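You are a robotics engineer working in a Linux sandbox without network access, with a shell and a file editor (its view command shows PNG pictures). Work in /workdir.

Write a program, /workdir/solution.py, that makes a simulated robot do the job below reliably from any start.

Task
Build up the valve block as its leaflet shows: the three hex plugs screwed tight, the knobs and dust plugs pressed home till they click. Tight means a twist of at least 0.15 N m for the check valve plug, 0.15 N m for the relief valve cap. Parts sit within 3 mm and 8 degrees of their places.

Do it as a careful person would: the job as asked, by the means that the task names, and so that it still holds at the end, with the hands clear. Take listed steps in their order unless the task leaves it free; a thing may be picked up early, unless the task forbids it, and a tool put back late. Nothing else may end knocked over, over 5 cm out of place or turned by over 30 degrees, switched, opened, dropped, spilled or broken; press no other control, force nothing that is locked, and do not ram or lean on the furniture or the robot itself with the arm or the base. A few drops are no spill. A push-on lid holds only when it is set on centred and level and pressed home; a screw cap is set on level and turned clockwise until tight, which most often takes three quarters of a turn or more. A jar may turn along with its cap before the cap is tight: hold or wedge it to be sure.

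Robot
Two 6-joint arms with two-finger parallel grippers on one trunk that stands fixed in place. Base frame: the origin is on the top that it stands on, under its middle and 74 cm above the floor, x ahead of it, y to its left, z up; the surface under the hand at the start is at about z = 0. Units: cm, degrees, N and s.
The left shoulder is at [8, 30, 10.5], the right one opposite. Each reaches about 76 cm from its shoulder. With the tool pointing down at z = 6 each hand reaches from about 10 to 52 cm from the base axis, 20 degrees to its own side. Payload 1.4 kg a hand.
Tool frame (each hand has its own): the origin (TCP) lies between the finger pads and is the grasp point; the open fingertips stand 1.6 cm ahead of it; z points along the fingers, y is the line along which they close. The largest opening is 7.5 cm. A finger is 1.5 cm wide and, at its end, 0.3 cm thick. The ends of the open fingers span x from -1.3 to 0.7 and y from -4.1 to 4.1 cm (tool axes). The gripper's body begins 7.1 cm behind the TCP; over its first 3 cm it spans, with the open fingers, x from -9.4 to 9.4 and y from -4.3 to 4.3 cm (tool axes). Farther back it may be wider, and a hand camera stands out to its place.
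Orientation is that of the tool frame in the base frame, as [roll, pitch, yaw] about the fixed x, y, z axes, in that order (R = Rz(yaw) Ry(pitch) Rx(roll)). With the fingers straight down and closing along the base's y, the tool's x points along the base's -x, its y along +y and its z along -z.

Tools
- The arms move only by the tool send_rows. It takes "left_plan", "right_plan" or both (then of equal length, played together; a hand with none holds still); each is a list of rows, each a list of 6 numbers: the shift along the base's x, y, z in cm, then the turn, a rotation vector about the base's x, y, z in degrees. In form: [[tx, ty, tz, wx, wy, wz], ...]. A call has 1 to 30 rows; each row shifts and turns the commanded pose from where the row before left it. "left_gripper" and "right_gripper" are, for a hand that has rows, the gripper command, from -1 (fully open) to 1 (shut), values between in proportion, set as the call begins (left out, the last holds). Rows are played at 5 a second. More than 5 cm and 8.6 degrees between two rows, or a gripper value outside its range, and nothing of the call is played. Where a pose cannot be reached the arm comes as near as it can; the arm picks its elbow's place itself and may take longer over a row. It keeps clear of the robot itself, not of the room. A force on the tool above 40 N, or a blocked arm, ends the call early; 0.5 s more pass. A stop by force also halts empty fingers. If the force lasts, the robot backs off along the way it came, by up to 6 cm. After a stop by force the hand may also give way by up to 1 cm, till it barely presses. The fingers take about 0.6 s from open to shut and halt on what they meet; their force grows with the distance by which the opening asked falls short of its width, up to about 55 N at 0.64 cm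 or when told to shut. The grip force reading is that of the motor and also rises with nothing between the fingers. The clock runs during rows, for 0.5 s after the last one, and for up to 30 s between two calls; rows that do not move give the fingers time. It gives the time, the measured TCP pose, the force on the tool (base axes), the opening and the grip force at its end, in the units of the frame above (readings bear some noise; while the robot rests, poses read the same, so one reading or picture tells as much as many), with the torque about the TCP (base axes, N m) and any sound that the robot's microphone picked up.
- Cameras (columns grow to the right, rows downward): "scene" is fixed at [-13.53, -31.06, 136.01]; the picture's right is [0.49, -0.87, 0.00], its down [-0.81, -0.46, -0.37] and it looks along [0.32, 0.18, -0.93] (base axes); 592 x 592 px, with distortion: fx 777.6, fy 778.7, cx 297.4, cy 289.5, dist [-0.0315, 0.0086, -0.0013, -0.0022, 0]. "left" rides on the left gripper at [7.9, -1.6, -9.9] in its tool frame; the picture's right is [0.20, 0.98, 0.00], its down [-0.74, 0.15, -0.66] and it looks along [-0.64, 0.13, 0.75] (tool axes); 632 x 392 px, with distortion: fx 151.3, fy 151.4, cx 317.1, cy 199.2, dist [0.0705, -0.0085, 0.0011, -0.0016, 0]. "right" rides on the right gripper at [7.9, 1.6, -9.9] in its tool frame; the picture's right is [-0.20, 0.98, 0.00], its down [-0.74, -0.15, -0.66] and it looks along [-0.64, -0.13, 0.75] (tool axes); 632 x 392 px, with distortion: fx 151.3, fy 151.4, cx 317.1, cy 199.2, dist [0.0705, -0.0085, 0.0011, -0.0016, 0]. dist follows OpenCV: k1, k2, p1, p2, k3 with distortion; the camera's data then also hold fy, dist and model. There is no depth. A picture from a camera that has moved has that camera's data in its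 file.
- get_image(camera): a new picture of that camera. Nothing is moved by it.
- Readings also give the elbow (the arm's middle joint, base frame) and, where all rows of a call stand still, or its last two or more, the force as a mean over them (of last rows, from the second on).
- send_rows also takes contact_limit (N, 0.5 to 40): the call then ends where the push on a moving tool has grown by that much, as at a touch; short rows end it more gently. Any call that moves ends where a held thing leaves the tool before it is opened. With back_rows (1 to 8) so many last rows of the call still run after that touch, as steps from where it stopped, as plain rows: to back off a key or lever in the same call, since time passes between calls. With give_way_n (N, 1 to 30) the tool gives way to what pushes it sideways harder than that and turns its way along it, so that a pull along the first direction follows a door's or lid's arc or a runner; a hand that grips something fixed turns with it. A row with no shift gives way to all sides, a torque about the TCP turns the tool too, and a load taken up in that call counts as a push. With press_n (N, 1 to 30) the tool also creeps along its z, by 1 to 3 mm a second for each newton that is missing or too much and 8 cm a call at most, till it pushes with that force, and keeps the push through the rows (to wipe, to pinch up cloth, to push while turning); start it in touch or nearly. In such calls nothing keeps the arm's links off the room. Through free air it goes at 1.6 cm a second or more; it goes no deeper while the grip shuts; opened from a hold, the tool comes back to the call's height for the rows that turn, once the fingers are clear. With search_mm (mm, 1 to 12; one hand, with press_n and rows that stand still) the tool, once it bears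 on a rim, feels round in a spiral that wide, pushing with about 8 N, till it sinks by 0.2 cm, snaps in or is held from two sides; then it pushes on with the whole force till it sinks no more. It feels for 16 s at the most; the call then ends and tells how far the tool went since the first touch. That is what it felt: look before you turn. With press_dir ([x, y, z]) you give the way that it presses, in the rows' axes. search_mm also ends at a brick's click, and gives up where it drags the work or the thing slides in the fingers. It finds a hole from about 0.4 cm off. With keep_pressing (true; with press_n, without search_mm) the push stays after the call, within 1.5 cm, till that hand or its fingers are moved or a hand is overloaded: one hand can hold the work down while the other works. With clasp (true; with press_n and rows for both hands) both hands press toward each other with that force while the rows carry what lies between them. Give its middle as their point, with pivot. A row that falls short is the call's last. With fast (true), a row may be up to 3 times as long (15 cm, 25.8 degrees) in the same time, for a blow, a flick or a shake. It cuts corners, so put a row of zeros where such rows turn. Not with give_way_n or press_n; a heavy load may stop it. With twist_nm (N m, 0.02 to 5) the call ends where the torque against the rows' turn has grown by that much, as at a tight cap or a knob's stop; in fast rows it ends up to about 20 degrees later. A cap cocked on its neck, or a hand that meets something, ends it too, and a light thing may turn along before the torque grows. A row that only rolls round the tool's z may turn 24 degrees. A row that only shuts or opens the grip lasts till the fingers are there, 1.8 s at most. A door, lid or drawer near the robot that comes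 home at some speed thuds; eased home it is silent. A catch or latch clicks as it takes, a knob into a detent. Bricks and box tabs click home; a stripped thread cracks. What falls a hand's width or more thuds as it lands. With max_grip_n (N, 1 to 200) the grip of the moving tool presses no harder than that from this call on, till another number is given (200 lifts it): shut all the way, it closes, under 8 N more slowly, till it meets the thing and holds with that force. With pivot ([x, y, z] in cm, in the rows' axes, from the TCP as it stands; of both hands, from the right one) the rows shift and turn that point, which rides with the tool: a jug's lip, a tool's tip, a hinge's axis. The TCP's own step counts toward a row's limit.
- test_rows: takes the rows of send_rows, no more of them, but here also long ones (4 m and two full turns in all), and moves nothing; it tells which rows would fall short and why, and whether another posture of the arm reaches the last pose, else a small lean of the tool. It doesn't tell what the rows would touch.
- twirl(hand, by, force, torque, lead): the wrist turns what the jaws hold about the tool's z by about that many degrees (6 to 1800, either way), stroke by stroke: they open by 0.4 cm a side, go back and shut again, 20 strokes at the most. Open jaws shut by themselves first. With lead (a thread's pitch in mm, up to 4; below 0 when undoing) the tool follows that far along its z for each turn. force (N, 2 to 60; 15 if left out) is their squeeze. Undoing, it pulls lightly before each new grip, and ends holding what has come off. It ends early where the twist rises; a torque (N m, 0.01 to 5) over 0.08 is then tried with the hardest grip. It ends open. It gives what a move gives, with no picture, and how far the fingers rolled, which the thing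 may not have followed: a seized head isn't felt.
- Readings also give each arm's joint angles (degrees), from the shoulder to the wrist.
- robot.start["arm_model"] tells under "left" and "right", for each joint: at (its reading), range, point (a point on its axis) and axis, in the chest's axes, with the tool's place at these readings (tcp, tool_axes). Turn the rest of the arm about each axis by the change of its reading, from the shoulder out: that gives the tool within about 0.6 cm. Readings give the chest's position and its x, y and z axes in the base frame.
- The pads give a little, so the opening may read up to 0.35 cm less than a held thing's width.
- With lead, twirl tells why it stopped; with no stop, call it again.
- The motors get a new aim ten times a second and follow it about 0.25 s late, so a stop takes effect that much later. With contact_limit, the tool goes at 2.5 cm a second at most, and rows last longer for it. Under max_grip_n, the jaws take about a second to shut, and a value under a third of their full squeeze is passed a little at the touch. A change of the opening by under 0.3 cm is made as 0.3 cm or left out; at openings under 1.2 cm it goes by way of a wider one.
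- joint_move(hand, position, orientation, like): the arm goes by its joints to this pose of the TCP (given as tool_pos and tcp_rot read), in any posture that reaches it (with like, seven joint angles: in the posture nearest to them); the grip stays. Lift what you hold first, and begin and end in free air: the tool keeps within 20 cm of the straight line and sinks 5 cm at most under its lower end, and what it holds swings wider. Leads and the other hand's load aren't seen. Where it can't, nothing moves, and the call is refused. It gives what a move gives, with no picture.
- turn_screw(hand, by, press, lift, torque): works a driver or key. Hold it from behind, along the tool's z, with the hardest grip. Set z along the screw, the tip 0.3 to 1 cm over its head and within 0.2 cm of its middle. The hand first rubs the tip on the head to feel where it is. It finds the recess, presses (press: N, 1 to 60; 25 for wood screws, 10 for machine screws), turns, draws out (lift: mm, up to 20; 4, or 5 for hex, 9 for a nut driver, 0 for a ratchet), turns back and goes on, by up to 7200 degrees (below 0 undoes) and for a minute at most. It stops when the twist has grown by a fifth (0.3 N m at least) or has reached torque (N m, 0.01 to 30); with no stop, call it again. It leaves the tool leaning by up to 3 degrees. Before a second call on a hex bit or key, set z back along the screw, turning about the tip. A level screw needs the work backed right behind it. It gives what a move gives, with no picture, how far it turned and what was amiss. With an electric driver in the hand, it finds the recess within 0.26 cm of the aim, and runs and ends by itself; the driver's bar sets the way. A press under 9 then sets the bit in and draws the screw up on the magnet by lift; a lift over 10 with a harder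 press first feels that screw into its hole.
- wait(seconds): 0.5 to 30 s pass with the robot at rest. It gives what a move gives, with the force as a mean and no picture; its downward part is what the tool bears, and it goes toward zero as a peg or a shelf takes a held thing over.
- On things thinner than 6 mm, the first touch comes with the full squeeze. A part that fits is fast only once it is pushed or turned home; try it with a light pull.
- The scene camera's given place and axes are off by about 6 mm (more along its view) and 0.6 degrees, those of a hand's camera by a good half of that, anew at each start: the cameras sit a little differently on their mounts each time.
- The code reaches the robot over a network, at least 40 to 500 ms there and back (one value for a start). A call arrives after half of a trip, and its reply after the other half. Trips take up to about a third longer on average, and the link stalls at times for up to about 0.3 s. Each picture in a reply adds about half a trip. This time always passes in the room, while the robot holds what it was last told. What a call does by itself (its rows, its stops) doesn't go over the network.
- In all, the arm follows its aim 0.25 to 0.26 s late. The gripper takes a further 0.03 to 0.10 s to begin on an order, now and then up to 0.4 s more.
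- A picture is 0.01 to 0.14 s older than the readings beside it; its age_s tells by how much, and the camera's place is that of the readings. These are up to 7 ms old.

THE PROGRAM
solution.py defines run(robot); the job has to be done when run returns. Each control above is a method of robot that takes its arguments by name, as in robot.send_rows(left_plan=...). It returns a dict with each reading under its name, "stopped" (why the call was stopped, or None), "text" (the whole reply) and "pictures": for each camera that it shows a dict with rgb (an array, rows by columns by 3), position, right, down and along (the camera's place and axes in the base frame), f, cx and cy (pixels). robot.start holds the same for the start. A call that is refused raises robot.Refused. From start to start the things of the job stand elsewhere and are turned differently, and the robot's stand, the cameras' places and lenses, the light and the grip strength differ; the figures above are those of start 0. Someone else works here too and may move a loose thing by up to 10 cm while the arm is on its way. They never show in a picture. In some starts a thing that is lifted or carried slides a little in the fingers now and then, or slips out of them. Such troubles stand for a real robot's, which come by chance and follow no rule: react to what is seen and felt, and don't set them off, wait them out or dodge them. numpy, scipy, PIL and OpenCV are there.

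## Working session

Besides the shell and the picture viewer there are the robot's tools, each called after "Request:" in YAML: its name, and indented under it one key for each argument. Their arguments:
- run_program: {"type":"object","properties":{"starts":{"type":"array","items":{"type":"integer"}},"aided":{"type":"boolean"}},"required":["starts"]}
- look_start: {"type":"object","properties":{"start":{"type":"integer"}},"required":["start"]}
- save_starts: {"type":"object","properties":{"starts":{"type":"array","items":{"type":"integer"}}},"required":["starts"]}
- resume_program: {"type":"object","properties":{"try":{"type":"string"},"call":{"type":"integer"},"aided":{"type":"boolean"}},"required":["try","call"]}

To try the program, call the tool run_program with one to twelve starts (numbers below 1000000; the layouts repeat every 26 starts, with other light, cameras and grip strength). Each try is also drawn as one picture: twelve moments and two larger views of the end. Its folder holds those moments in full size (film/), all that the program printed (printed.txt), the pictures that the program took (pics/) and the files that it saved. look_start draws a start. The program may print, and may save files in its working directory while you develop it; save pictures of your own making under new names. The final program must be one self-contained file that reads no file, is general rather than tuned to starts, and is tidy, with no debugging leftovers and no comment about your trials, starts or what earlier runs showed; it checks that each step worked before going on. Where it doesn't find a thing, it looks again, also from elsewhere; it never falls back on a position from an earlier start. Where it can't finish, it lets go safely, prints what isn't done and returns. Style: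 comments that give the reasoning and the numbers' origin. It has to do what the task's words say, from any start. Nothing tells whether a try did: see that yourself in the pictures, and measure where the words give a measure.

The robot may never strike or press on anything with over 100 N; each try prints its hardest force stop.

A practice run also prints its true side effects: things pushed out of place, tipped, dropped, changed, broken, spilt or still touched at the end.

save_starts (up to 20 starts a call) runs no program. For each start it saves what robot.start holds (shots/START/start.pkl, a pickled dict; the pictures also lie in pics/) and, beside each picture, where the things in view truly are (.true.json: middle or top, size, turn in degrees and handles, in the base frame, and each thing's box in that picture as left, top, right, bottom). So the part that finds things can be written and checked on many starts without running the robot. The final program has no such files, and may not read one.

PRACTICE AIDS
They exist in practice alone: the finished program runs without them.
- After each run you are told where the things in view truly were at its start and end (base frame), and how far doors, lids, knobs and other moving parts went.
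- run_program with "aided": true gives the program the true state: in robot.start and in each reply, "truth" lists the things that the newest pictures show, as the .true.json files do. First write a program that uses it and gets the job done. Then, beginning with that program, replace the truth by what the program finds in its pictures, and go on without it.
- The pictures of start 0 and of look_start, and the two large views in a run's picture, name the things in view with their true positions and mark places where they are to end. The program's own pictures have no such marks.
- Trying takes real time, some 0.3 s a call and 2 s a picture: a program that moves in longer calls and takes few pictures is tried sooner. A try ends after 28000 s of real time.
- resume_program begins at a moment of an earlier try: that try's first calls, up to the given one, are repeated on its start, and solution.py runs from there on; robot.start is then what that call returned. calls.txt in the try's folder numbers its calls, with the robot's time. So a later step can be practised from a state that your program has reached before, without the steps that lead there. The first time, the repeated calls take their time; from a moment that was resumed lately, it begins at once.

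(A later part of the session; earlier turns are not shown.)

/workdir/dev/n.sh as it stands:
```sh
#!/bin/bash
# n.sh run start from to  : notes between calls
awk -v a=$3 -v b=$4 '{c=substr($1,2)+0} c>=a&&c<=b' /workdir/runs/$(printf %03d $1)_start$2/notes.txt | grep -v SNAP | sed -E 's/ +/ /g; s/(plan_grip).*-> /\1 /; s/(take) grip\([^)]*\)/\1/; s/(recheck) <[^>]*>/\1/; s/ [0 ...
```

Request:
run_program:
  starts: [235,236,237,240,241,243,244,250,251,252]
  aided: true

```text
start 235: the program ran to its end; ended at 2213 s after 1226 calls; force stops 0; side effects: none; picture: runs/035_start235/film.png
truly, at the start (base frame, cm): steel ball middle [33.0, 6.2, 1.0], turned -57.0 degrees; check spring middle [40.2, 19.7, 1.0], turned -162.0 degrees; check valve o-ring middle [22.3, 37.2, 2.9], turned -90.0 degrees; return spring middle [48.5, 28.2, 1.1], turned -3.0 degrees; valve spool middle [39.7, 31.0, 4.5], turned -90.0 degrees; steel ball middle [21.5, 18.3, 1.0], turned -49.0 degrees; check spring middle [39.0, -27.1, 2.8], turned 141.0 degrees; check valve o-ring middle [21.6, -27.4, 2.9], turned -84.0 degrees; valve spool middle [38.3, -19.3, 4.5], turned -84.0 degrees; relief poppet middle [40.5, -0.9, 0.9], turned -11.0 degrees; relief spring middle [44.5, 40.7, 1.0], turned -85.0 degrees; relief valve o-ring middle [33.2, -26.1, 2.9], turned -84.0 degrees; check valve plug middle [13.0, -2.2, 1.4], turned -8.0 degrees; spool knob middle [40.0, 15.3, 1.3], turned -89.0 degrees; dust plug middle [13.4, 31.3, 1.2], turned -163.0 degrees; check valve plug middle [18.9, -21.1, 3.2], turned 63.0 degrees
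truly, at the end (base frame, cm): valve spool middle [28.7, 8.1, 6.7], turned -145.0 degrees; valve spool middle [28.7, 1.5, 6.7], turned -20.0 degrees; check valve plug middle [23.6, 11.4, 6.6], turned 15.0 degrees; spool knob middle [28.7, 8.1, 10.7], turned -109.0 degrees; dust plug middle [28.7, 14.3, 6.7], turned 140.0 degrees; check valve plug middle [23.6, -1.8, 6.6], turned 112.0 degrees; spool knob middle [28.7, 1.5, 10.7], turned -179.0 degrees; dust plug middle [28.7, -4.7, 6.7], turned -51.0 degrees; relief valve cap middle [23.6, 4.8, 6.8], turned 117.0 degrees; plain bush middle [24.2, 48.3, 2.6], turned -90.0 degrees; blind bush middle [30.4, 48.3, 1.6], turned -90.0 degrees; valve parts board middle [29.7, -20.4, 1.5], turned -83.0 degrees; valve parts board middle [31.3, 30.8, 1.5], turned -91.0 degrees; shaft cap middle [36.4, 48.3, 2.5], turned -90.0 degrees; shaft seal middle [36.6, 54.5, 2.2], turned -90.0 degrees; dowel pin middle [24.2, 60.7, 3.0], turned -90.0 degrees
The valve block is built up.
calls 1226 pics 179 cpu 161

start 236: the program ran to its end; ended at 2121 s after 989 calls; force stops 1, the hardest at 40 N; side effects: none; picture: runs/035_start236/film.png
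truly, at the start (base frame, cm): steel ball middle [12.7, -1.1, 1.0], turned 154.0 degrees; check spring middle [34.9, 9.2, 1.0], turned 122.0 degrees; check valve o-ring middle [21.7, 27.5, 2.9], turned -89.0 degrees; return spring middle [18.5, 34.5, 1.1], turned 127.0 degrees; valve spool middle [39.2, 21.5, 4.5], turned -89.0 degrees; steel ball middle [20.6, -20.4, 1.0], turned 38.0 degrees; check spring middle [40.4, -36.7, 2.8], turned -136.0 degrees; check valve o-ring middle [22.3, -37.6, 2.9], turned -90.0 degrees; return spring middle [34.4, 1.6, 1.1], turned 64.0 degrees; valve spool middle [39.7, -31.4, 4.5], turned -90.0 degrees; relief poppet middle [41.2, 6.7, 0.9], turned -168.0 degrees; relief spring middle [46.0, 23.4, 1.4], turned -88.0 degrees; relief valve o-ring middle [33.9, -37.6, 2.9], turned -90.0 degrees; check valve plug middle [12.4, 13.4, 1.4], turned -30.0 degrees; spool knob middle [35.1, 31.9, 1.3], turned -13.0 degrees; dust plug middle [16.8, 1.9, 1.2], turned -179.0 degrees
truly, at the end (base frame, cm): valve spool middle [28.7, -1.9, 6.7], turned -128.0 degrees; valve spool middle [28.7, -8.5, 6.7], turned -50.0 degrees; check valve plug middle [23.6, 1.4, 6.6], turned -18.0 degrees; spool knob middle [28.7, -1.9, 10.7], turned -153.0 degrees; dust plug middle [28.7, 4.3, 6.7], turned -129.0 degrees; check valve plug middle [23.6, -11.8, 6.6], turned -27.0 degrees; spool knob middle [28.7, -8.5, 10.7], turned -116.0 degrees; dust plug middle [28.7, -14.7, 6.7], turned 142.0 degrees; relief valve cap middle [23.6, -5.2, 6.8], turned 170.0 degrees; plain bush middle [24.2, 38.3, 2.6], turned -90.0 degrees; plain bush middle [24.2, 44.5, 2.6], turned -90.0 degrees; valve parts board middle [31.2, -31.5, 1.5], turned -90.0 degrees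; blind bush middle [30.4, 38.3, 1.6], turned -90.0 degrees; dowel pin middle [24.2, 50.7, 3.0], turned -90.0 degrees; flanged bush middle [30.4, 44.5, 1.6], turned -90.0 degrees; thick washer middle [30.4, 50.7, 2.9], turned -90.0 degrees
The valve block is built up.
calls 989 pics 137 cpu 105

start 237: the program ran to its end; ended at 2002 s after 952 calls; force stops 0; side effects: none; picture: runs/035_start237/film.png
truly, at the start (base frame, cm): steel ball middle [33.1, 29.5, 2.8], turned 54.0 degrees; check spring middle [13.4, 30.5, 1.0], turned -95.0 degrees; check valve o-ring middle [20.8, 30.7, 2.9], turned -84.0 degrees; return spring middle [41.0, 12.7, 1.1], turned 79.0 degrees; valve spool middle [38.7, 26.5, 4.5], turned -84.0 degrees; steel ball middle [48.9, -26.3, 1.0], turned -39.0 degrees; check spring middle [40.7, -38.2, 1.0], turned -169.0 degrees; check valve o-ring middle [19.1, -31.6, 2.9], turned -93.0 degrees; return spring middle [33.6, 6.7, 1.1], turned -5.0 degrees; valve spool middle [36.8, -26.4, 4.5], turned -93.0 degrees; relief poppet middle [25.7, 22.5, 2.7], turned 32.0 degrees; relief spring middle [47.1, 27.1, 1.4], turned -50.0 degrees; relief valve o-ring middle [30.7, -32.3, 2.9], turned -93.0 degrees; check valve plug middle [34.5, -12.4, 1.4], turned 74.0 degrees; spool knob middle [32.1, 24.3, 3.1], turned 170.0 degrees; dust plug middle [14.5, 20.2, 1.2], turned 121.0 degrees
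truly, at the end (base frame, cm): valve spool middle [28.7, 3.1, 6.7], turned -135.0 degrees; valve spool middle [28.7, -3.5, 6.7], turned -49.0 degrees; check valve plug middle [23.6, 6.4, 6.6], turned 83.0 degrees; spool knob middle [28.7, 3.1, 10.7], turned 122.0 degrees; dust plug middle [28.7, 9.3, 6.7], turned 91.0 degrees; check valve plug middle [23.6, -6.8, 6.6], turned -36.0 degrees; spool knob middle [28.7, -3.5, 10.7], turned -174.0 degrees; dust plug middle [28.7, -9.7, 6.7], turned -142.0 degrees; relief valve cap middle [23.6, -0.2, 6.8], turned -89.0 degrees; plain bush middle [24.2, 43.3, 2.6], turned -90.0 degrees; valve parts board middle [28.1, -26.2, 1.5], turned -92.0 degrees; plain bush middle [24.2, 49.5, 2.6], turned -90.0 degrees; blind bush middle [30.4, 43.3, 1.6], turned -90.0 degrees; flanged bush middle [30.4, 49.5, 1.6], turned -90.0 degrees; shaft cap middle [36.4, 43.3, 2.5], turned -90.0 degrees; valve parts board middle [30.0, 25.7, 1.5], turned -84.0 degrees
The valve block is built up.
calls 952 pics 148 cpu 111

start 240: the program ran to its end; ended at 2044 s after 1004 calls; force stops 0; side effects: none; picture: runs/035_start240/film.png
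truly, at the start (base frame, cm): steel ball middle [33.6, -8.6, 1.0], turned 49.0 degrees; check spring middle [18.9, 10.4, 1.0], turned 11.0 degrees; check valve o-ring middle [21.9, 34.3, 2.9], turned -90.0 degrees; return spring middle [29.7, 12.7, 1.1], turned -169.0 degrees; valve spool middle [39.3, 28.1, 4.5], turned -90.0 degrees; steel ball middle [33.7, -40.1, 1.0], turned 63.0 degrees; check spring middle [32.4, -1.9, 1.0], turned 81.0 degrees; check valve o-ring middle [23.0, -32.9, 2.9], turned -91.0 degrees; return spring middle [23.9, -22.2, 2.9], turned 146.0 degrees; valve spool middle [40.6, -27.1, 4.5], turned -91.0 degrees; relief poppet middle [35.8, 32.8, 2.7], turned 16.0 degrees; relief spring middle [16.1, 28.2, 1.4], turned -64.0 degrees; relief valve o-ring middle [34.6, -33.2, 2.9], turned -91.0 degrees; check valve plug middle [41.1, 1.8, 1.4], turned -155.0 degrees; spool knob middle [34.2, 22.5, 3.1], turned -122.0 degrees; dust plug middle [41.7, -6.3, 1.2], turned -112.0 degrees
truly, at the end (base frame, cm): valve spool middle [28.7, 3.1, 6.7], turned -57.0 degrees; valve spool middle [28.7, -3.5, 6.7], turned -51.0 degrees; check valve plug middle [23.6, -6.8, 6.6], turned 149.0 degrees; spool knob middle [28.7, 3.1, 10.7], turned -92.0 degrees; dust plug middle [28.7, 9.3, 6.7], turned -92.0 degrees; check valve plug middle [23.6, 6.4, 6.6], turned -50.0 degrees; spool knob middle [28.7, -3.5, 10.7], turned -52.0 degrees; dust plug middle [28.7, -9.7, 6.7], turned -29.0 degrees; relief valve cap middle [23.6, -0.2, 6.8], turned 133.0 degrees; plain bush middle [24.2, 43.3, 2.6], turned -90.0 degrees; plain bush middle [24.2, 49.5, 2.6], turned -90.0 degrees; valve parts board middle [31.9, -27.2, 1.5], turned -91.0 degrees; blind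 bush middle [30.4, 43.3, 1.6], turned -90.0 degrees; flanged bush middle [30.4, 49.5, 1.6], turned -90.0 degrees; shaft cap middle [36.4, 43.3, 2.5], turned -90.0 degrees; valve parts board middle [30.5, 28.3, 1.5], turned -90.0 degrees
The valve block is built up.
calls 1004 pics 143 cpu 116

start 241: the program ran to its end; ended at 2251 s after 1156 calls; force stops 0; side effects: none; picture: runs/035_start241/film.png
truly, at the start (base frame, cm): steel ball middle [43.7, 37.2, 1.0], turned -122.0 degrees; check spring middle [38.6, 39.1, 2.8], turned -60.0 degrees; check valve o-ring middle [22.3, 37.2, 2.9], turned -90.0 degrees; return spring middle [29.0, 20.8, 1.1], turned 96.0 degrees; valve spool middle [39.7, 31.0, 4.5], turned -90.0 degrees; steel ball middle [17.3, 3.5, 1.0], turned -5.0 degrees; check spring middle [16.5, -6.1, 1.0], turned 67.0 degrees; check valve o-ring middle [22.3, -27.6, 2.9], turned -90.0 degrees; return spring middle [38.9, -3.4, 1.1], turned 109.0 degrees; valve spool middle [39.7, -21.4, 4.5], turned -90.0 degrees; relief poppet middle [31.3, 41.8, 0.9], turned -176.0 degrees; relief spring middle [21.9, 19.3, 1.4], turned -138.0 degrees; relief valve o-ring middle [33.9, -27.6, 2.9], turned -90.0 degrees; check valve plug middle [16.6, 31.9, 1.4], turned 6.0 degrees; spool knob middle [33.4, 32.8, 3.1], turned -169.0 degrees; dust plug middle [36.0, 6.2, 1.2], turned 48.0 degrees
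truly, at the end (base frame, cm): valve spool middle [28.7, 8.1, 6.7], turned 179.0 degrees; valve spool middle [28.7, 1.5, 6.7], turned -48.0 degrees; check valve plug middle [23.6, 11.4, 6.6], turned -110.0 degrees; spool knob middle [28.7, 8.1, 10.7], turned 151.0 degrees; dust plug middle [28.7, 14.3, 6.7], turned 67.0 degrees; check valve plug middle [23.6, -1.8, 6.6], turned 167.0 degrees; spool knob middle [28.7, 1.5, 10.7], turned 165.0 degrees; dust plug middle [28.7, -4.7, 6.7], turned 50.0 degrees; relief valve cap middle [23.6, 4.8, 6.8], turned -40.0 degrees; plain bush middle [24.2, 48.3, 2.6], turned -90.0 degrees; valve parts board middle [30.9, -21.4, 1.5], turned -89.0 degrees; blind bush middle [30.4, 48.3, 1.6], turned -90.0 degrees; valve parts board middle [30.9, 31.1, 1.5], turned -90.0 degrees; shaft cap middle [36.4, 48.3, 2.5], turned -90.0 degrees; chain sprocket middle [42.6, 48.7, 2.4], turned -90.0 degrees; pump parts board middle [33.5, 57.6, 1.5], turned -90.0 degrees
The valve block is built up.
calls 1156 pics 166 cpu 141

start 243: the program ran to its end; ended at 2271 s after 1161 calls; force stops 0; side effects: none; picture: runs/035_start243/film.png
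truly, at the start (base frame, cm): steel ball middle [34.9, 14.1, 2.8], turned -154.0 degrees; check spring middle [18.7, -4.2, 1.0], turned -144.0 degrees; check valve o-ring middle [20.6, 23.7, 2.9], turned -89.0 degrees; return spring middle [32.7, 28.8, 0.7], turned -169.0 degrees; valve spool middle [38.1, 18.0, 4.5], turned -89.0 degrees; steel ball middle [40.0, -17.0, 1.0], turned -101.0 degrees; check valve o-ring middle [22.4, -44.8, 2.9], turned -92.0 degrees; return spring middle [38.8, -33.8, 2.9], turned 106.0 degrees; valve spool middle [40.0, -39.1, 4.5], turned -92.0 degrees; relief poppet middle [13.7, 2.2, 0.9], turned 158.0 degrees; relief spring middle [15.0, 18.2, 1.0], turned -88.0 degrees; relief valve o-ring middle [34.0, -45.1, 2.9], turned -92.0 degrees; check valve plug middle [24.2, 3.7, 2.2], turned -167.0 degrees; spool knob middle [34.1, 4.6, 1.3], turned 25.0 degrees; dust plug middle [13.9, -9.1, 1.2], turned -151.0 degrees; check valve plug middle [47.8, -35.5, 1.4], turned 137.0 degrees
truly, at the end (base frame, cm): valve spool middle [28.7, -6.9, 6.7], turned -128.0 degrees; valve spool middle [28.7, -13.5, 6.7], turned -30.0 degrees; check valve plug middle [23.6, -3.6, 6.6], turned 164.0 degrees; spool knob middle [28.7, -6.9, 10.7], turned 25.0 degrees; dust plug middle [28.7, -0.7, 6.7], turned -172.0 degrees; check valve plug middle [23.6, -16.8, 6.6], turned 159.0 degrees; spool knob middle [28.7, -13.5, 10.7], turned -43.0 degrees; dust plug middle [28.7, -19.7, 6.7], turned -134.0 degrees; relief valve cap middle [23.6, -10.2, 6.8], turned 50.0 degrees; plain bush middle [24.2, 39.5, 2.6], turned -90.0 degrees; dowel pin middle [24.2, 45.7, 3.0], turned -90.0 degrees; plain bush middle [24.2, 33.3, 2.6], turned -90.0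 degrees; thick washer middle [30.4, 45.7, 2.9], turned -90.0 degrees; flanged bush middle [30.4, 39.5, 1.6], turned -90.0 degrees; blind bush middle [30.4, 33.3, 1.6], turned -90.0 degrees; dowel pin middle [24.2, 51.9, 3.0], turned -90.0 degrees
The valve block is built up.
calls 1161 pics 163 cpu 153

start 244: the program ran to its end; ended at 1816 s after 849 calls; force stops 0; side effects: none; picture: runs/035_start244/film.png
truly, at the start (base frame, cm): steel ball middle [15.8, 22.0, 1.0], turned 160.0 degrees; check valve o-ring middle [22.3, 22.2, 2.9], turned -90.0 degrees; return spring middle [16.6, -1.9, 1.1], turned 72.0 degrees; valve spool middle [39.7, 16.0, 4.5], turned -90.0 degrees; steel ball middle [17.9, -31.6, 1.0], turned 25.0 degrees; check spring middle [44.2, -44.5, 0.9], turned 86.0 degrees; check valve o-ring middle [22.5, -45.3, 2.9], turned -91.0 degrees; return spring middle [30.4, -35.1, 2.9], turned -154.0 degrees; valve spool middle [40.0, -39.4, 4.5], turned -91.0 degrees; relief poppet middle [15.1, 4.2, 0.9], turned 35.0 degrees; relief spring middle [45.2, 24.0, 1.4], turned 42.0 degrees; relief valve o-ring middle [34.1, -45.5, 2.9], turned -91.0 degrees; check valve plug middle [29.0, 19.8, 3.2], turned -158.0 degrees; spool knob middle [39.9, 24.4, 3.1], turned -55.0 degrees; dust plug middle [15.6, 14.3, 1.2], turned 126.0 degrees; check valve plug middle [40.5, -22.7, 1.4], turned 61.0 degrees
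truly, at the end (base frame, cm): valve spool middle [32.0, -3.6, 3.9], turned -119.0 degrees; valve spool middle [40.2, -39.4, 4.5], turned -91.0 degrees; check valve plug middle [23.6, -3.6, 6.6], turned -177.0 degrees; spool knob middle [39.9, 24.3, 3.1], turned -54.0 degrees; check valve plug middle [23.6, -16.8, 6.6], turned 40.0 degrees; spool knob middle [16.1, -50.4, 1.3], turned 63.0 degrees; dust plug middle [42.3, -11.8, 1.2], turned 65.0 degrees; relief valve cap middle [23.6, -10.2, 6.8], turned 57.0 degrees; plain bush middle [24.2, 39.5, 2.6], turned -90.0 degrees; dowel pin middle [24.2, 45.7, 3.0], turned -90.0 degrees; plain bush middle [24.2, 33.3, 2.6], turned -90.0 degrees; flanged bush middle [30.4, 39.5, 1.6], turned -90.0 degrees; blind bush middle [30.4, 33.3, 1.6], turned -90.0 degrees; pump parts board middle [33.5, 42.6, 1.5], turned -90.0 degrees; shaft seal middle [36.6, 39.5, 2.2], turned -90.0 degrees; shaft cap middle [36.4, 33.3, 2.5], turned -90.0 degrees
Stopped, as there is no place for the valve spool. Not built in: valve spool, valve spool, spool knob, spool knob, red dust plug, blue dust plug.
calls 849 pics 113 cpu 85

start 250: the program ran to its end; ended at 2017 s after 1018 calls; force stops 0; side effects: none; picture: runs/035_start250/film.png
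truly, at the start (base frame, cm): steel ball middle [40.3, 15.2, 1.0], turned 10.0 degrees; check spring middle [37.8, 21.3, 2.8], turned 29.0 degrees; check valve o-ring middle [22.3, 32.2, 2.9], turned -90.0 degrees; return spring middle [23.9, 15.5, 1.1], turned -151.0 degrees; valve spool middle [39.7, 26.0, 4.5], turned -90.0 degrees; steel ball middle [19.0, 8.7, 1.0], turned -6.0 degrees; check spring middle [14.9, -28.9, 1.0], turned -153.0 degrees; check valve o-ring middle [20.2, -32.5, 2.9], turned -94.0 degrees; return spring middle [38.8, -12.9, 1.1], turned -77.0 degrees; valve spool middle [38.0, -27.5, 4.5], turned -94.0 degrees; relief poppet middle [15.2, 4.7, 0.9], turned 146.0 degrees; relief spring middle [49.2, 27.2, 1.4], turned -27.0 degrees; relief valve o-ring middle [31.8, -33.3, 2.9], turned -94.0 degrees; check valve plug middle [16.9, 20.7, 1.4], turned -161.0 degrees; spool knob middle [26.3, 37.3, 1.3], turned -77.0 degrees; dust plug middle [36.4, 10.4, 1.2], turned -178.0 degrees
truly, at the end (base frame, cm): valve spool middle [28.7, 3.1, 6.7], turned -121.0 degrees; valve spool middle [28.7, -3.5, 6.7], turned -44.0 degrees; check valve plug middle [23.6, 6.4, 6.6], turned 173.0 degrees; spool knob middle [28.7, 3.1, 10.7], turned -88.0 degrees; dust plug middle [28.7, 9.3, 6.7], turned 170.0 degrees; check valve plug middle [23.6, -6.8, 6.6], turned 73.0 degrees; spool knob middle [28.7, -3.5, 10.7], turned 154.0 degrees; dust plug middle [28.7, -9.7, 6.7], turned 34.0 degrees; relief valve cap middle [23.6, -0.2, 6.8], turned 61.0 degrees; plain bush middle [24.2, 43.3, 2.6], turned -90.0 degrees; valve parts board middle [29.4, -27.2, 1.5], turned -94.0 degrees; plain bush middle [24.2, 49.5, 2.6], turned -90.0 degrees; blind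 bush middle [30.4, 43.3, 1.6], turned -90.0 degrees; shaft cap middle [36.4, 43.3, 2.5], turned -90.0 degrees; shaft seal middle [36.6, 49.5, 2.2], turned -90.0 degrees; valve parts board middle [31.2, 25.8, 1.5], turned -90.0 degrees
The valve block is built up.
calls 1018 pics 147 cpu 107

start 251: the program ran to its end; ended at 1483 s after 514 calls; force stops 0; side effects: none; picture: runs/035_start251/film.png
truly, at the start (base frame, cm): steel ball middle [33.0, -4.6, 1.0], turned -149.0 degrees; check spring middle [16.4, 6.8, 1.0], turned 85.0 degrees; check valve o-ring middle [21.8, 35.4, 2.9], turned -97.0 degrees; return spring middle [33.7, 27.2, 2.9], turned 63.0 degrees; valve spool middle [38.4, 27.2, 4.5], turned -97.0 degrees; steel ball middle [45.6, -12.6, 1.0], turned 72.0 degrees; check spring middle [15.2, -9.5, 1.0], turned 148.0 degrees; check valve o-ring middle [22.3, -32.6, 2.9], turned -90.0 degrees; return spring middle [34.9, -27.3, 2.9], turned -78.0 degrees; valve spool middle [39.7, -26.4, 4.5], turned -90.0 degrees; relief poppet middle [14.1, 25.7, 0.9], turned 27.0 degrees; relief spring middle [20.5, 22.2, 3.2], turned 22.0 degrees; relief valve o-ring middle [33.9, -32.6, 2.9], turned -90.0 degrees; check valve plug middle [27.9, 33.2, 3.2], turned 21.0 degrees; spool knob middle [39.1, 7.5, 1.3], turned -136.0 degrees; dust plug middle [15.7, 14.1, 1.2], turned 61.0 degrees
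truly, at the end (base frame, cm): check spring middle [16.4, 6.8, 1.0], turned 85.0 degrees; check valve o-ring middle [21.8, 35.4, 2.9], turned -97.0 degrees; return spring middle [33.7, 27.2, 2.9], turned 63.0 degrees; valve spool middle [38.4, 27.2, 4.5], turned -97.0 degrees; steel ball middle [45.6, -12.6, 1.0], turned 72.0 degrees; check spring middle [15.2, -9.5, 1.0], turned 148.0 degrees; check valve o-ring middle [22.3, -32.6, 2.9], turned -90.0 degrees; return spring middle [34.9, -27.3, 2.9], turned -78.0 degrees; valve spool middle [39.7, -26.4, 4.5], turned -90.0 degrees; relief poppet middle [23.7, 0.0, 5.8], turned -10.0 degrees; relief spring middle [20.5, 22.2, 3.2], turned 22.0 degrees; relief valve o-ring middle [33.9, -32.6, 2.9], turned -90.0 degrees; check valve plug middle [27.9, 33.2, 3.2], turned 21.0 degrees; spool knob middle [39.1, 7.5, 1.3], turned -136.0 degrees; dust plug middle [15.7, 14.1, 1.2], turned 61.0 degrees; check valve plug middle [22.0, -40.4, 1.4], turned 84.0 degrees
Stopped, as no relief poppet could be taken. Not built in: relief poppet, steel ball, steel ball, relief spring, check spring, check spring, relief valve o-ring, check valve o-ring, check valve o-ring, relief valve cap, check valve plug, check valve plug, return spring, return spring, valve spool, valve spool, spool knob, spool knob, red dust plug, blue dust plug.
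calls 514 pics 222 cpu 283

start 252: the program ran to its end; ended at 1987 s after 940 calls; force stops 0; side effects: none; picture: runs/035_start252/film.png
truly, at the start (base frame, cm): steel ball middle [44.0, 27.4, 1.0], turned -62.0 degrees; check spring middle [38.9, -2.2, 1.0], turned 37.0 degrees; check valve o-ring middle [21.7, 32.8, 2.9], turned -90.0 degrees; return spring middle [37.5, 36.8, 1.1], turned -30.0 degrees; valve spool middle [39.1, 26.7, 4.5], turned -90.0 degrees; steel ball middle [19.5, -37.3, 1.0], turned -128.0 degrees; check spring middle [24.1, -40.3, 1.0], turned -115.0 degrees; return spring middle [40.1, 4.2, 1.1], turned -55.0 degrees; valve spool middle [39.7, -26.4, 4.5], turned -90.0 degrees; relief poppet middle [34.5, 1.2, 0.9], turned -10.0 degrees; relief spring middle [17.6, 22.5, 1.4], turned -150.0 degrees; relief valve o-ring middle [33.9, -32.6, 2.9], turned -90.0 degrees; check valve plug middle [12.4, 15.8, 1.4], turned -79.0 degrees; spool knob middle [19.1, 7.2, 1.3], turned 157.0 degrees; dust plug middle [44.1, 4.5, 1.2], turned 9.0 degrees; check valve plug middle [38.3, -12.8, 1.4], turned 167.0 degrees
truly, at the end (base frame, cm): valve spool middle [28.7, 3.1, 6.7], turned -129.0 degrees; valve spool middle [28.7, -3.5, 6.7], turned -110.0 degrees; check valve plug middle [23.6, 6.4, 6.6], turned -80.0 degrees; spool knob middle [28.7, 3.1, 10.7], turned -94.0 degrees; dust plug middle [28.7, 9.3, 6.7], turned 61.0 degrees; check valve plug middle [23.6, -6.8, 6.6], turned 179.0 degrees; spool knob middle [28.7, -3.5, 10.7], turned -118.0 degrees; dust plug middle [28.7, -9.7, 6.7], turned 38.0 degrees; relief valve cap middle [23.6, -0.2, 6.8], turned 138.0 degrees; plain bush middle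 [24.2, 43.3, 2.6], turned -90.0 degrees; plain bush middle [24.2, 49.5, 2.6], turned -90.0 degrees; blind bush middle [30.4, 43.3, 1.6], turned -90.0 degrees; valve parts board middle [30.9, -26.1, 1.5], turned -89.0 degrees; flanged bush middle [30.4, 49.5, 1.6], turned -90.0 degrees; shaft cap middle [36.4, 43.3, 2.5], turned -90.0 degrees; dowel pin middle [24.2, 55.7, 3.0], turned -90.0 degrees
The valve block is built up.
calls 940 pics 142 cpu 109
```

```bash
cd /workdir; cd dev; export OMP_NUM_THREADS=1; LIM=12 python sum.py 35 | cut -c1-170
```

```text
== 235 (L1) The valve block is built up. | calls 1226 pics 179 cpu 161
  [161 p46] [rel spring +0.0] recheck <relief spring [43.87 40.44 1.1 ] t90 g3.7 m0.55> | truth-belief [ 0.63 0.26 -0.1 ] tilt 90
  [185 p48] [rel spring +0.0] set_down
  [187 p49] [rel spring +0.0] recheck <relief spring [36. 41.92 1.35] t0 g2.1 m0.30> | truth-belief [ 0.8 0.98 -0.35] tilt 90 DOUBT
  [215 p54] [rel spring +0.0] set_down
  [341 p79] [ck o-ring +6.6] hover w 0.53 truth-belief(tool) [ 0.18 -0.07 -0.13] tilt 10
  [834 p126] [spool -3.3] STOP right stopped in row 7 (right hand): the held thing left the tool; the commanded pose
  [834 p126] [spool -3.3] !! take Dropped the valve spool has left the fingers
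  [836 p126] [spool -3.3] SEARCH valve spool [ 38.15 -19.19 6.62]
  [963 p147] [red dust plug +9.5] !! plan_grip Trouble there is no way to take the red dust plug
  [989 p147] [red dust plug +9.5] !! plan_grip Trouble there is no way to take the red dust plug
  [1025 p152] [red dust plug +9.5] !! plan_grip Trouble there is no way to take the red dust plug
  [1049 p152] [red dust plug +9.5] !! plan_grip Trouble there is no way to take the red dust plug
  ... 5 more
== 236 (L2) The valve block is built up. | calls 989 pics 137 cpu 105
  [110 p37] [steel ball +6.6] recheck <steel ball [12.89 -0.49 0.95] t0 g0.8 m0.39> | truth-belief [-0.19 -0.61 0.05] tilt 0
  [269 p61] [rel o-ring +0.0] STOP right stopped in row 1 (right hand): the force on the tool passed its limit at 40 N (
== 237 (L3) The valve block is built up. | calls 952 pics 148 cpu 111
  [794 p118] [spool knob +3.3] recheck <spool knob [32.1 24.39 3.05] t0 g3.6 m0.78> | truth-belief [ 6.3 -2.49 0.05] tilt 0 DOUBT
  [800 p120] [spool knob +3.3] recheck gone truth-belief [ 6.3 -2.49 0.05] tilt 0
== 240 (L6) The valve block is built up. | calls 1004 pics 143 cpu 116
  [477 p90] [ck plug +6.6] recheck <check valve plug [34.62 7.13 1.35] t0 g7.0 m0.71> | truth-belief [ 6.48 -5.33 0.05] tilt 0
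== 241 (L7) The valve block is built up. | calls 1156 pics 166 cpu 141
  [152 p43] [rel spring +0.0] recheck <relief spring [22.05 19.35 1.35] t0 g3.8 m0.60> | truth-belief [-9.05 -1.25 0.05] tilt 0 DOUBT
  [156 p45] [rel spring +0.0] recheck gone truth-belief [-9.05 -1.25 0.05] tilt 0
  [383 p82] [rel cap +0.0] hops -0.06 -0.08 -0.19 -0.08 -0.07 -0.22 -0.07 -0.19 -0.06 -0.17 -0.72 -0.79
  [493 p88] [ck plug +6.6] hover w 2.63 truth-belief(tool) [ 0.54 -0.2 0.02] tilt 4
  [893 p124] [spool knob -3.3] set_down
  [925 p130] [spool knob -3.3] set_down
  [996 p137] [spool knob -3.3] !! lower Trouble the spool knob does not go in hops 4.07 4.03 4.03 4.04 4.02 4.04 4.0 4.02 4.02 3.99 4.0
  [1007 p138] [spool knob -3.3] set_down
  [1010 p139] [spool knob -3.3] recheck <spool knob [28.8 14.16 7.39] t122 g2.6 m0.64> | truth-belief [-0.1 -6.06 3.31] tilt 0 DOUBT
  [1016 p141] [spool knob -3.3] recheck <spool knob [28.84 14.32 7.39] t122 g3.0 m0.61> | truth-belief [-0.14 -6.22 3.31] tilt 0 DOUBT
  [1018 p142] [spool knob -3.3] recheck <spool knob [29.14 15.09 7.49] t84 g2.3 m0.59> | truth-belief [-0.44 -6.99 3.21] tilt 0
  [1021 p143] [spool knob -3.3] recheck <spool knob [28.53 14.76 7.46] t93 g2.6 m0.52> | truth-belief [ 0.17 -6.66 3.24] tilt 0
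  ... 1 more
== 243 (L9) The valve block is built up. | calls 1161 pics 163 cpu 153
  [80 p32] [rel poppet +0.0] STOP left None ['left hand out of reach, approached as far as the arm can: row 12 (row 12:
  [81 p32] [rel poppet +0.0] !! travel Trouble the left arm did not get there
  [89 p32] [rel poppet +0.0] set_down
  [203 p49] [rel spring +0.0] set_down
  [229 p52] [rel spring +0.0] set_down
  [581 p97] [ck plug +6.6] !! lower Trouble the check valve plug does not go in hops -0.11 0.08 -0.49 0.03 -0.08 0.01 -0.37 0.03 -0.14 -0.0 -0.49
  [589 p97] [ck plug +6.6] set_down
  [692 p104] [ck plug -6.6] recheck <check valve plug [ 47.76 -35.28 1.35] t0 g4.5 m0.52> | truth-belief [ 3.94 -7.52 0.05] tilt 0 DOUBT
  [697 p106] [ck plug -6.6] recheck gone truth-belief [ 3.94 -7.52 0.05] tilt 0
  [852 p116] [return spring +3.3] set_down
  [875 p119] [return spring +3.3] set_down
== 244 (L10) Stopped, as there is no place for the valve spool. Not built in: valve spool, valve spool, spool knob, spool knob, red dust plug, blue dust plug. | calls 849
  [76 p30] [rel poppet +0.0] STOP left None ['left hand out of reach, approached as far as the arm can: row 13 (row 13:
  [77 p30] [rel poppet +0.0] STOP left None ['left hand out of reach, approached as far as the arm can: row 1 (row 1: t
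  [84 p31] [rel poppet +0.0] STOP left None ['left hand out of reach, approached as far as the arm can: row 2 (row 2: t
  [236 p51] [ck spring -6.6] set_down
  [267 p54] [ck spring -6.6] set_down
  [825 p113] [spool +3.3] !! travel Trouble the left arm did not get there
  [826 p113] [spool +3.3] !! plan_rest Trouble there is no place for the valve spool
  [826 p113] [spool +3.3] !! plan_rest Trouble there is no place for the valve spool
  [826 p113] [spool +3.3] !! plan_rest Trouble there is no place for the valve spool
  [826 p113] [spool +3.3] !! plan_rest Trouble there is no place for the valve spool
  [826 p113] [spool +3.3] !! plan_rest Trouble there is no place for the valve spool
  [826 p113] [spool +3.3] !! plan_rest Trouble there is no place for the valve spool
  ... 4 more
== 250 (L16) The valve block is built up. | calls 1018 pics 147 cpu 107
  [138 p41] [rel spring +0.0] recheck <relief spring [49.25 26.57 1.35] t0 g3.4 m0.48> | truth-belief [-0.05 0.63 0.05] tilt 0
  [599 p94] [ck plug -6.6] set_down
  [782 p107] [return spring +3.3] hops -0.51 -0.54 -0.51 -0.55 -0.51 -1.06
== 251 (L17) ck valve o-ring, check valve o-ring, relief valve cap, check valve plug, check valve plug, return spring, return spring, valve spool, valve spool, spool knob
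  [68 p30] [rel poppet +0.0] recheck <relief poppet [14.29 25.7 0.9 ] t0 g3.4 m0.71> | truth-belief [-2.59 -9.2 0.1 ] tilt 45 DOUBT
  [72 p32] [rel poppet +0.0] recheck gone truth-belief [-2.59 -9.2 0.1 ] tilt 45
  [75 p33] [rel poppet +0.0] recheck <relief poppet [11.86 16.58 0.9 ] t0 g2.5 m0.47> | truth-belief [-0.16 -0.08 0.1 ] tilt 45 DOUBT
  [81 p35] [rel poppet +0.0] recheck <relief poppet [11.84 16.56 0.9 ] t0 g3.5 m0.65> | truth-belief [-0.14 -0.06 0.1 ] tilt 45 DOUBT
  [83 p36] [rel poppet +0.0] recheck <relief poppet [11.7 16.46 0.9 ] t0 g3.3 m0.61> | truth-belief [0. 0.04 0.1 ] tilt 45 DOUBT
  [97 p39] [rel poppet +0.0] hover w 2.34 truth-belief(tool) [ 0.27 -0.11 0.03] tilt 46
  [103 p40] [rel poppet +0.0] SEARCH relief poppet [23.86 -0.21 6.5 ]
  [103 p40] [rel poppet +0.0] !! fit Trouble the relief poppet is not in its seat
  [107 p40] [rel poppet +0.0] !! travel Trouble the left arm did not get there
  [112 p41] [rel poppet +0.0] recheck <relief poppet [23.49 -0.67 6.2 ] t0 g3.2 m0.59> | truth-belief [ 0.21 0.67 -0.4 ] tilt 46
  [120 p42] [rel poppet +0.0] STOP right stopped in row 3 (right hand): the held thing left the tool; the commanded pose
  [120 p42] [rel poppet +0.0] !! take Dropped the relief poppet has left the fingers
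  ... 17 more
== 252 (L18) The valve block is built up. | calls 940 pics 142 cpu 109
  [267 p64] [ck o-ring +6.6] hover w 0.36 truth-belief(tool) [ 0.35 -0.15 0. ] tilt 9
```

```bash
cd /workdir/dev; W=220 ./n.sh 35 251 60 200 | grep -v "look_at\|^\[[0-9]* p[0-9]*\] <" | head -44; echo; W=220 ./n.sh 35 244 790 850 | head -50
```

```text
[64 p29] block [26.26 -0.21 6.5 ] able ['right', 'left'] cpu 42
[64 p29] FIT [relief poppet +0.0] cpu 42
[68 p30] recheck pic30 -> <relief poppet [14.29 25.7 0.9 ] t0 g3.4 m0.71> | truth-belief [-2.59 -9.2 0.1 ] tilt 45 DOUBT
[72 p32] recheck pic30 pic31 pic32 -> None | truth-belief [-2.59 -9.2 0.1 ] tilt 45
[72 p32] examine <relief poppet [14.29 25.7 0.9 ] t0 g3.4 m0.71> pic30 -> None | 
[75 p33] recheck pic33 -> <relief poppet [11.86 16.58 0.9 ] t0 g2.5 m0.47> | truth-belief [-0.16 -0.08 0.1 ] tilt 45 DOUBT
[81 p35] recheck pic33 pic34 pic35 -> <relief poppet [11.84 16.56 0.9 ] t0 g3.5 m0.65> | truth-belief [-0.14 -0.06 0.1 ] tilt 45 DOUBT
[81 p35] examine <relief poppet [11.86 16.58 0.9 ] t0 g2.5 m0.47> pic33 -> None | 
[83 p36] recheck pic36 -> <relief poppet [11.7 16.46 0.9 ] t0 g3.3 m0.61> | truth-belief [0. 0.04 0.1 ] tilt 45 DOUBT
[87 p36] touch grip(left tilt 0 op 3.6 direct True askew False risk 0.0 left 0 q [ 64. -17. 142. 55. 90. 24.]) -> -0.2651025957649979 | 
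[89 p37] look <relief poppet [11.52 16.59 0.9 ] t0 g3.1 m0.56> shift [-0.05 0.05 0. ] truth-belief [ 0.18 -0.09 0.1 ] tilt 45
[94 p38] in_hand left pic38 -> <relief poppet [-0.47 -0. 1.74] t180 g1.9 m0.45> | shift [-0.42 -0. 0. ]
[94 p38] take <relief poppet [11.52 16.59 0.9 ] t0 g3.3 m0.61> pic36 -> None | pic38 w 2.34 truth-belief(tool) [ 0.15 -0.04 0.16] tilt 46
[97 p39] in_hand left pic39 0.85 -> <relief poppet [-0.44 -0. 1.74] t180 g1.6 m0.36> | shift [0.03 0. 0. ]
[97 p39] hover left [relief poppet +0.0] -> | pic39 w 2.34 truth-belief(tool) [ 0.27 -0.11 0.03] tilt 46 local [ 0.01 -0.04 -0.13]
[100 p39] height -1.13 [23.85 -0.23 5.37] [0.3, 0.5, 1.6] 
[100 p39] lower left [relief poppet +0.0] -> None | 
[103 p40] has_dropped left [relief poppet +0.0] -> False | 
[103 p40] SEARCH relief poppet [23.86 -0.21 6.5 ]
[103 p40] search relief poppet [23.86 -0.21 6.5 ] -> None | 
[103 p40] !! fit Trouble the relief poppet is not in its seat
[103 p40] RECOVER
[105 p40] FIT [relief poppet +0.0] cpu 52
[107 p40] !! travel Trouble the left arm did not get there
[107 p40] RECOVER
[109 p40] FIT [relief poppet +0.0] cpu 53
[112 p41] recheck pic41 -> <relief poppet [23.49 -0.67 6.2 ] t0 g3.2 m0.59> | truth-belief [ 0.21 0.67 -0.4 ] tilt 46
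[114 p42] look <relief poppet [23.49 -0.62 6.2 ] t0 g2.8 m0.52> shift [0. 0.05 0. ] truth-belief [ 0.21 0.62 -0.4 ] tilt 46
[120 p42] STOP right stopped in row 3 (right hand): the held thing left the tool; the commanded pose is now the measured one []
[120 p42] !! take Dropped the relief poppet has left the fingers
[120 p42] RECOVER
[122 p42] SEARCH relief poppet [23.72 -0.39 8.07]
[122 p42] search relief poppet [23.72 -0.39 8.07] -> None | 
[122 p42] STOCK
[157 p59] FIT [relief poppet +0.0] cpu 79
[157 p59] SEARCH relief poppet None
[157 p59] STOCK
[198 p78] search relief poppet None -> None | 
[198 p78] !! fetch Trouble no relief poppet could be taken
[198 p78] RECOVER
[200 p78] FIT [relief poppet +0.0] cpu 101
[200 p78] SEARCH relief poppet None
[200 p78] STOCK

[791 p107] touch grip(right tilt 0 op 2.7 direct True askew False risk 0.0 left 0 q [-11. 9. 113. 57. 90. -1.]) -> 0.023826824989524598 | 
[793 p108] look <return spring [ 30.47 -35.26 2.9 ] t0 g3.0 m0.72> shift [0. 0.05 0. ] truth-belief [ 0.03 0.06 -0. ] tilt 0
[798 p109] in_hand right pic109 -> <return spring [-0.15 -0. 1.79] t180 g1.5 m0.56> | shift [-0.12 -0. 0. ]
[798 p109] take <return spring [ 30.47 -35.26 2.9 ] t0 g3.2 m0.75> pic107 -> None | pic109 w 1.33 truth-belief(tool) [-0.02 0.07 -0.06] tilt 1
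[801 p110] in_hand right pic110 0.85 -> <return spring [-0.08 -0. 1.79] t180 g1.4 m0.52> | shift [0.07 0. 0. ]
[801 p110] hover right [return spring -3.3] -> | pic110 w 1.33 truth-belief(tool) [0.05 0.15 0.01] tilt 1 local [ 0.05 0. -0.02]
[804 p110] height -1.1 [ 28.84 -13.61 5.4 ] [0.9, -0.1, 1.7] 
[804 p110] lower right [return spring -3.3] -> None | 
[807 p111] has_dropped right [return spring -3.3] -> True | 
[807 p111] fit [return spring -3.3] -> None | pic111 truth [-0.18 -0.02 0. ] tilt 0
[807 p111] FIT [valve spool +3.3] cpu 84
[810 p112] recheck pic112 -> <valve spool [39.61 15.96 4.45] t0 g2.7 m0.35> | truth-belief [ 0.29 -0.06 0.05] tilt 0
[816 p112] touch grip(left tilt 12 op 2.9 direct True askew False risk 0.0 left 0 q [23. 16. 96. 55. 91. 3.]) -> 0.3465637176184597 | 
[818 p113] look <valve spool [40.15 15.97 4.45] t0 g1.6 m0.19> shift [0.27 0.05 0. ] truth-belief [-0.25 -0.07 0.05] tilt 0
[823 p113] take <valve spool [40.15 15.97 4.45] t0 g2.7 m0.35> pic112 -> None | pic113 w 1.51 truth-belief(tool) [ 0.15 -0.09 -0.27] tilt 1
[825 p113] !! travel Trouble the left arm did not get there
[825 p113] RECOVER
[826 p113] !! plan_rest Trouble there is no place for the valve spool
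[826 p113] RECOVER
[826 p113] !! plan_rest Trouble there is no place for the valve spool
[826 p113] RECOVER
[826 p113] !! plan_rest Trouble there is no place for the valve spool
[826 p113] RECOVER
[826 p113] !! plan_rest Trouble there is no place for the valve spool
[826 p113] RECOVER
[826 p113] !! plan_rest Trouble there is no place for the valve spool
[826 p113] RECOVER
[826 p113] !! plan_rest Trouble there is no place for the valve spool
[826 p113] RECOVER
[826 p113] !! plan_rest Trouble there is no place for the valve spool
[826 p113] RECOVER
[826 p113] !! plan_rest Trouble there is no place for the valve spool
[826 p113] RECOVER
[826 p113] !! plan_rest Trouble there is no place for the valve spool
[826 p113] !! plan_rest Trouble there is no place for the valve spool
```

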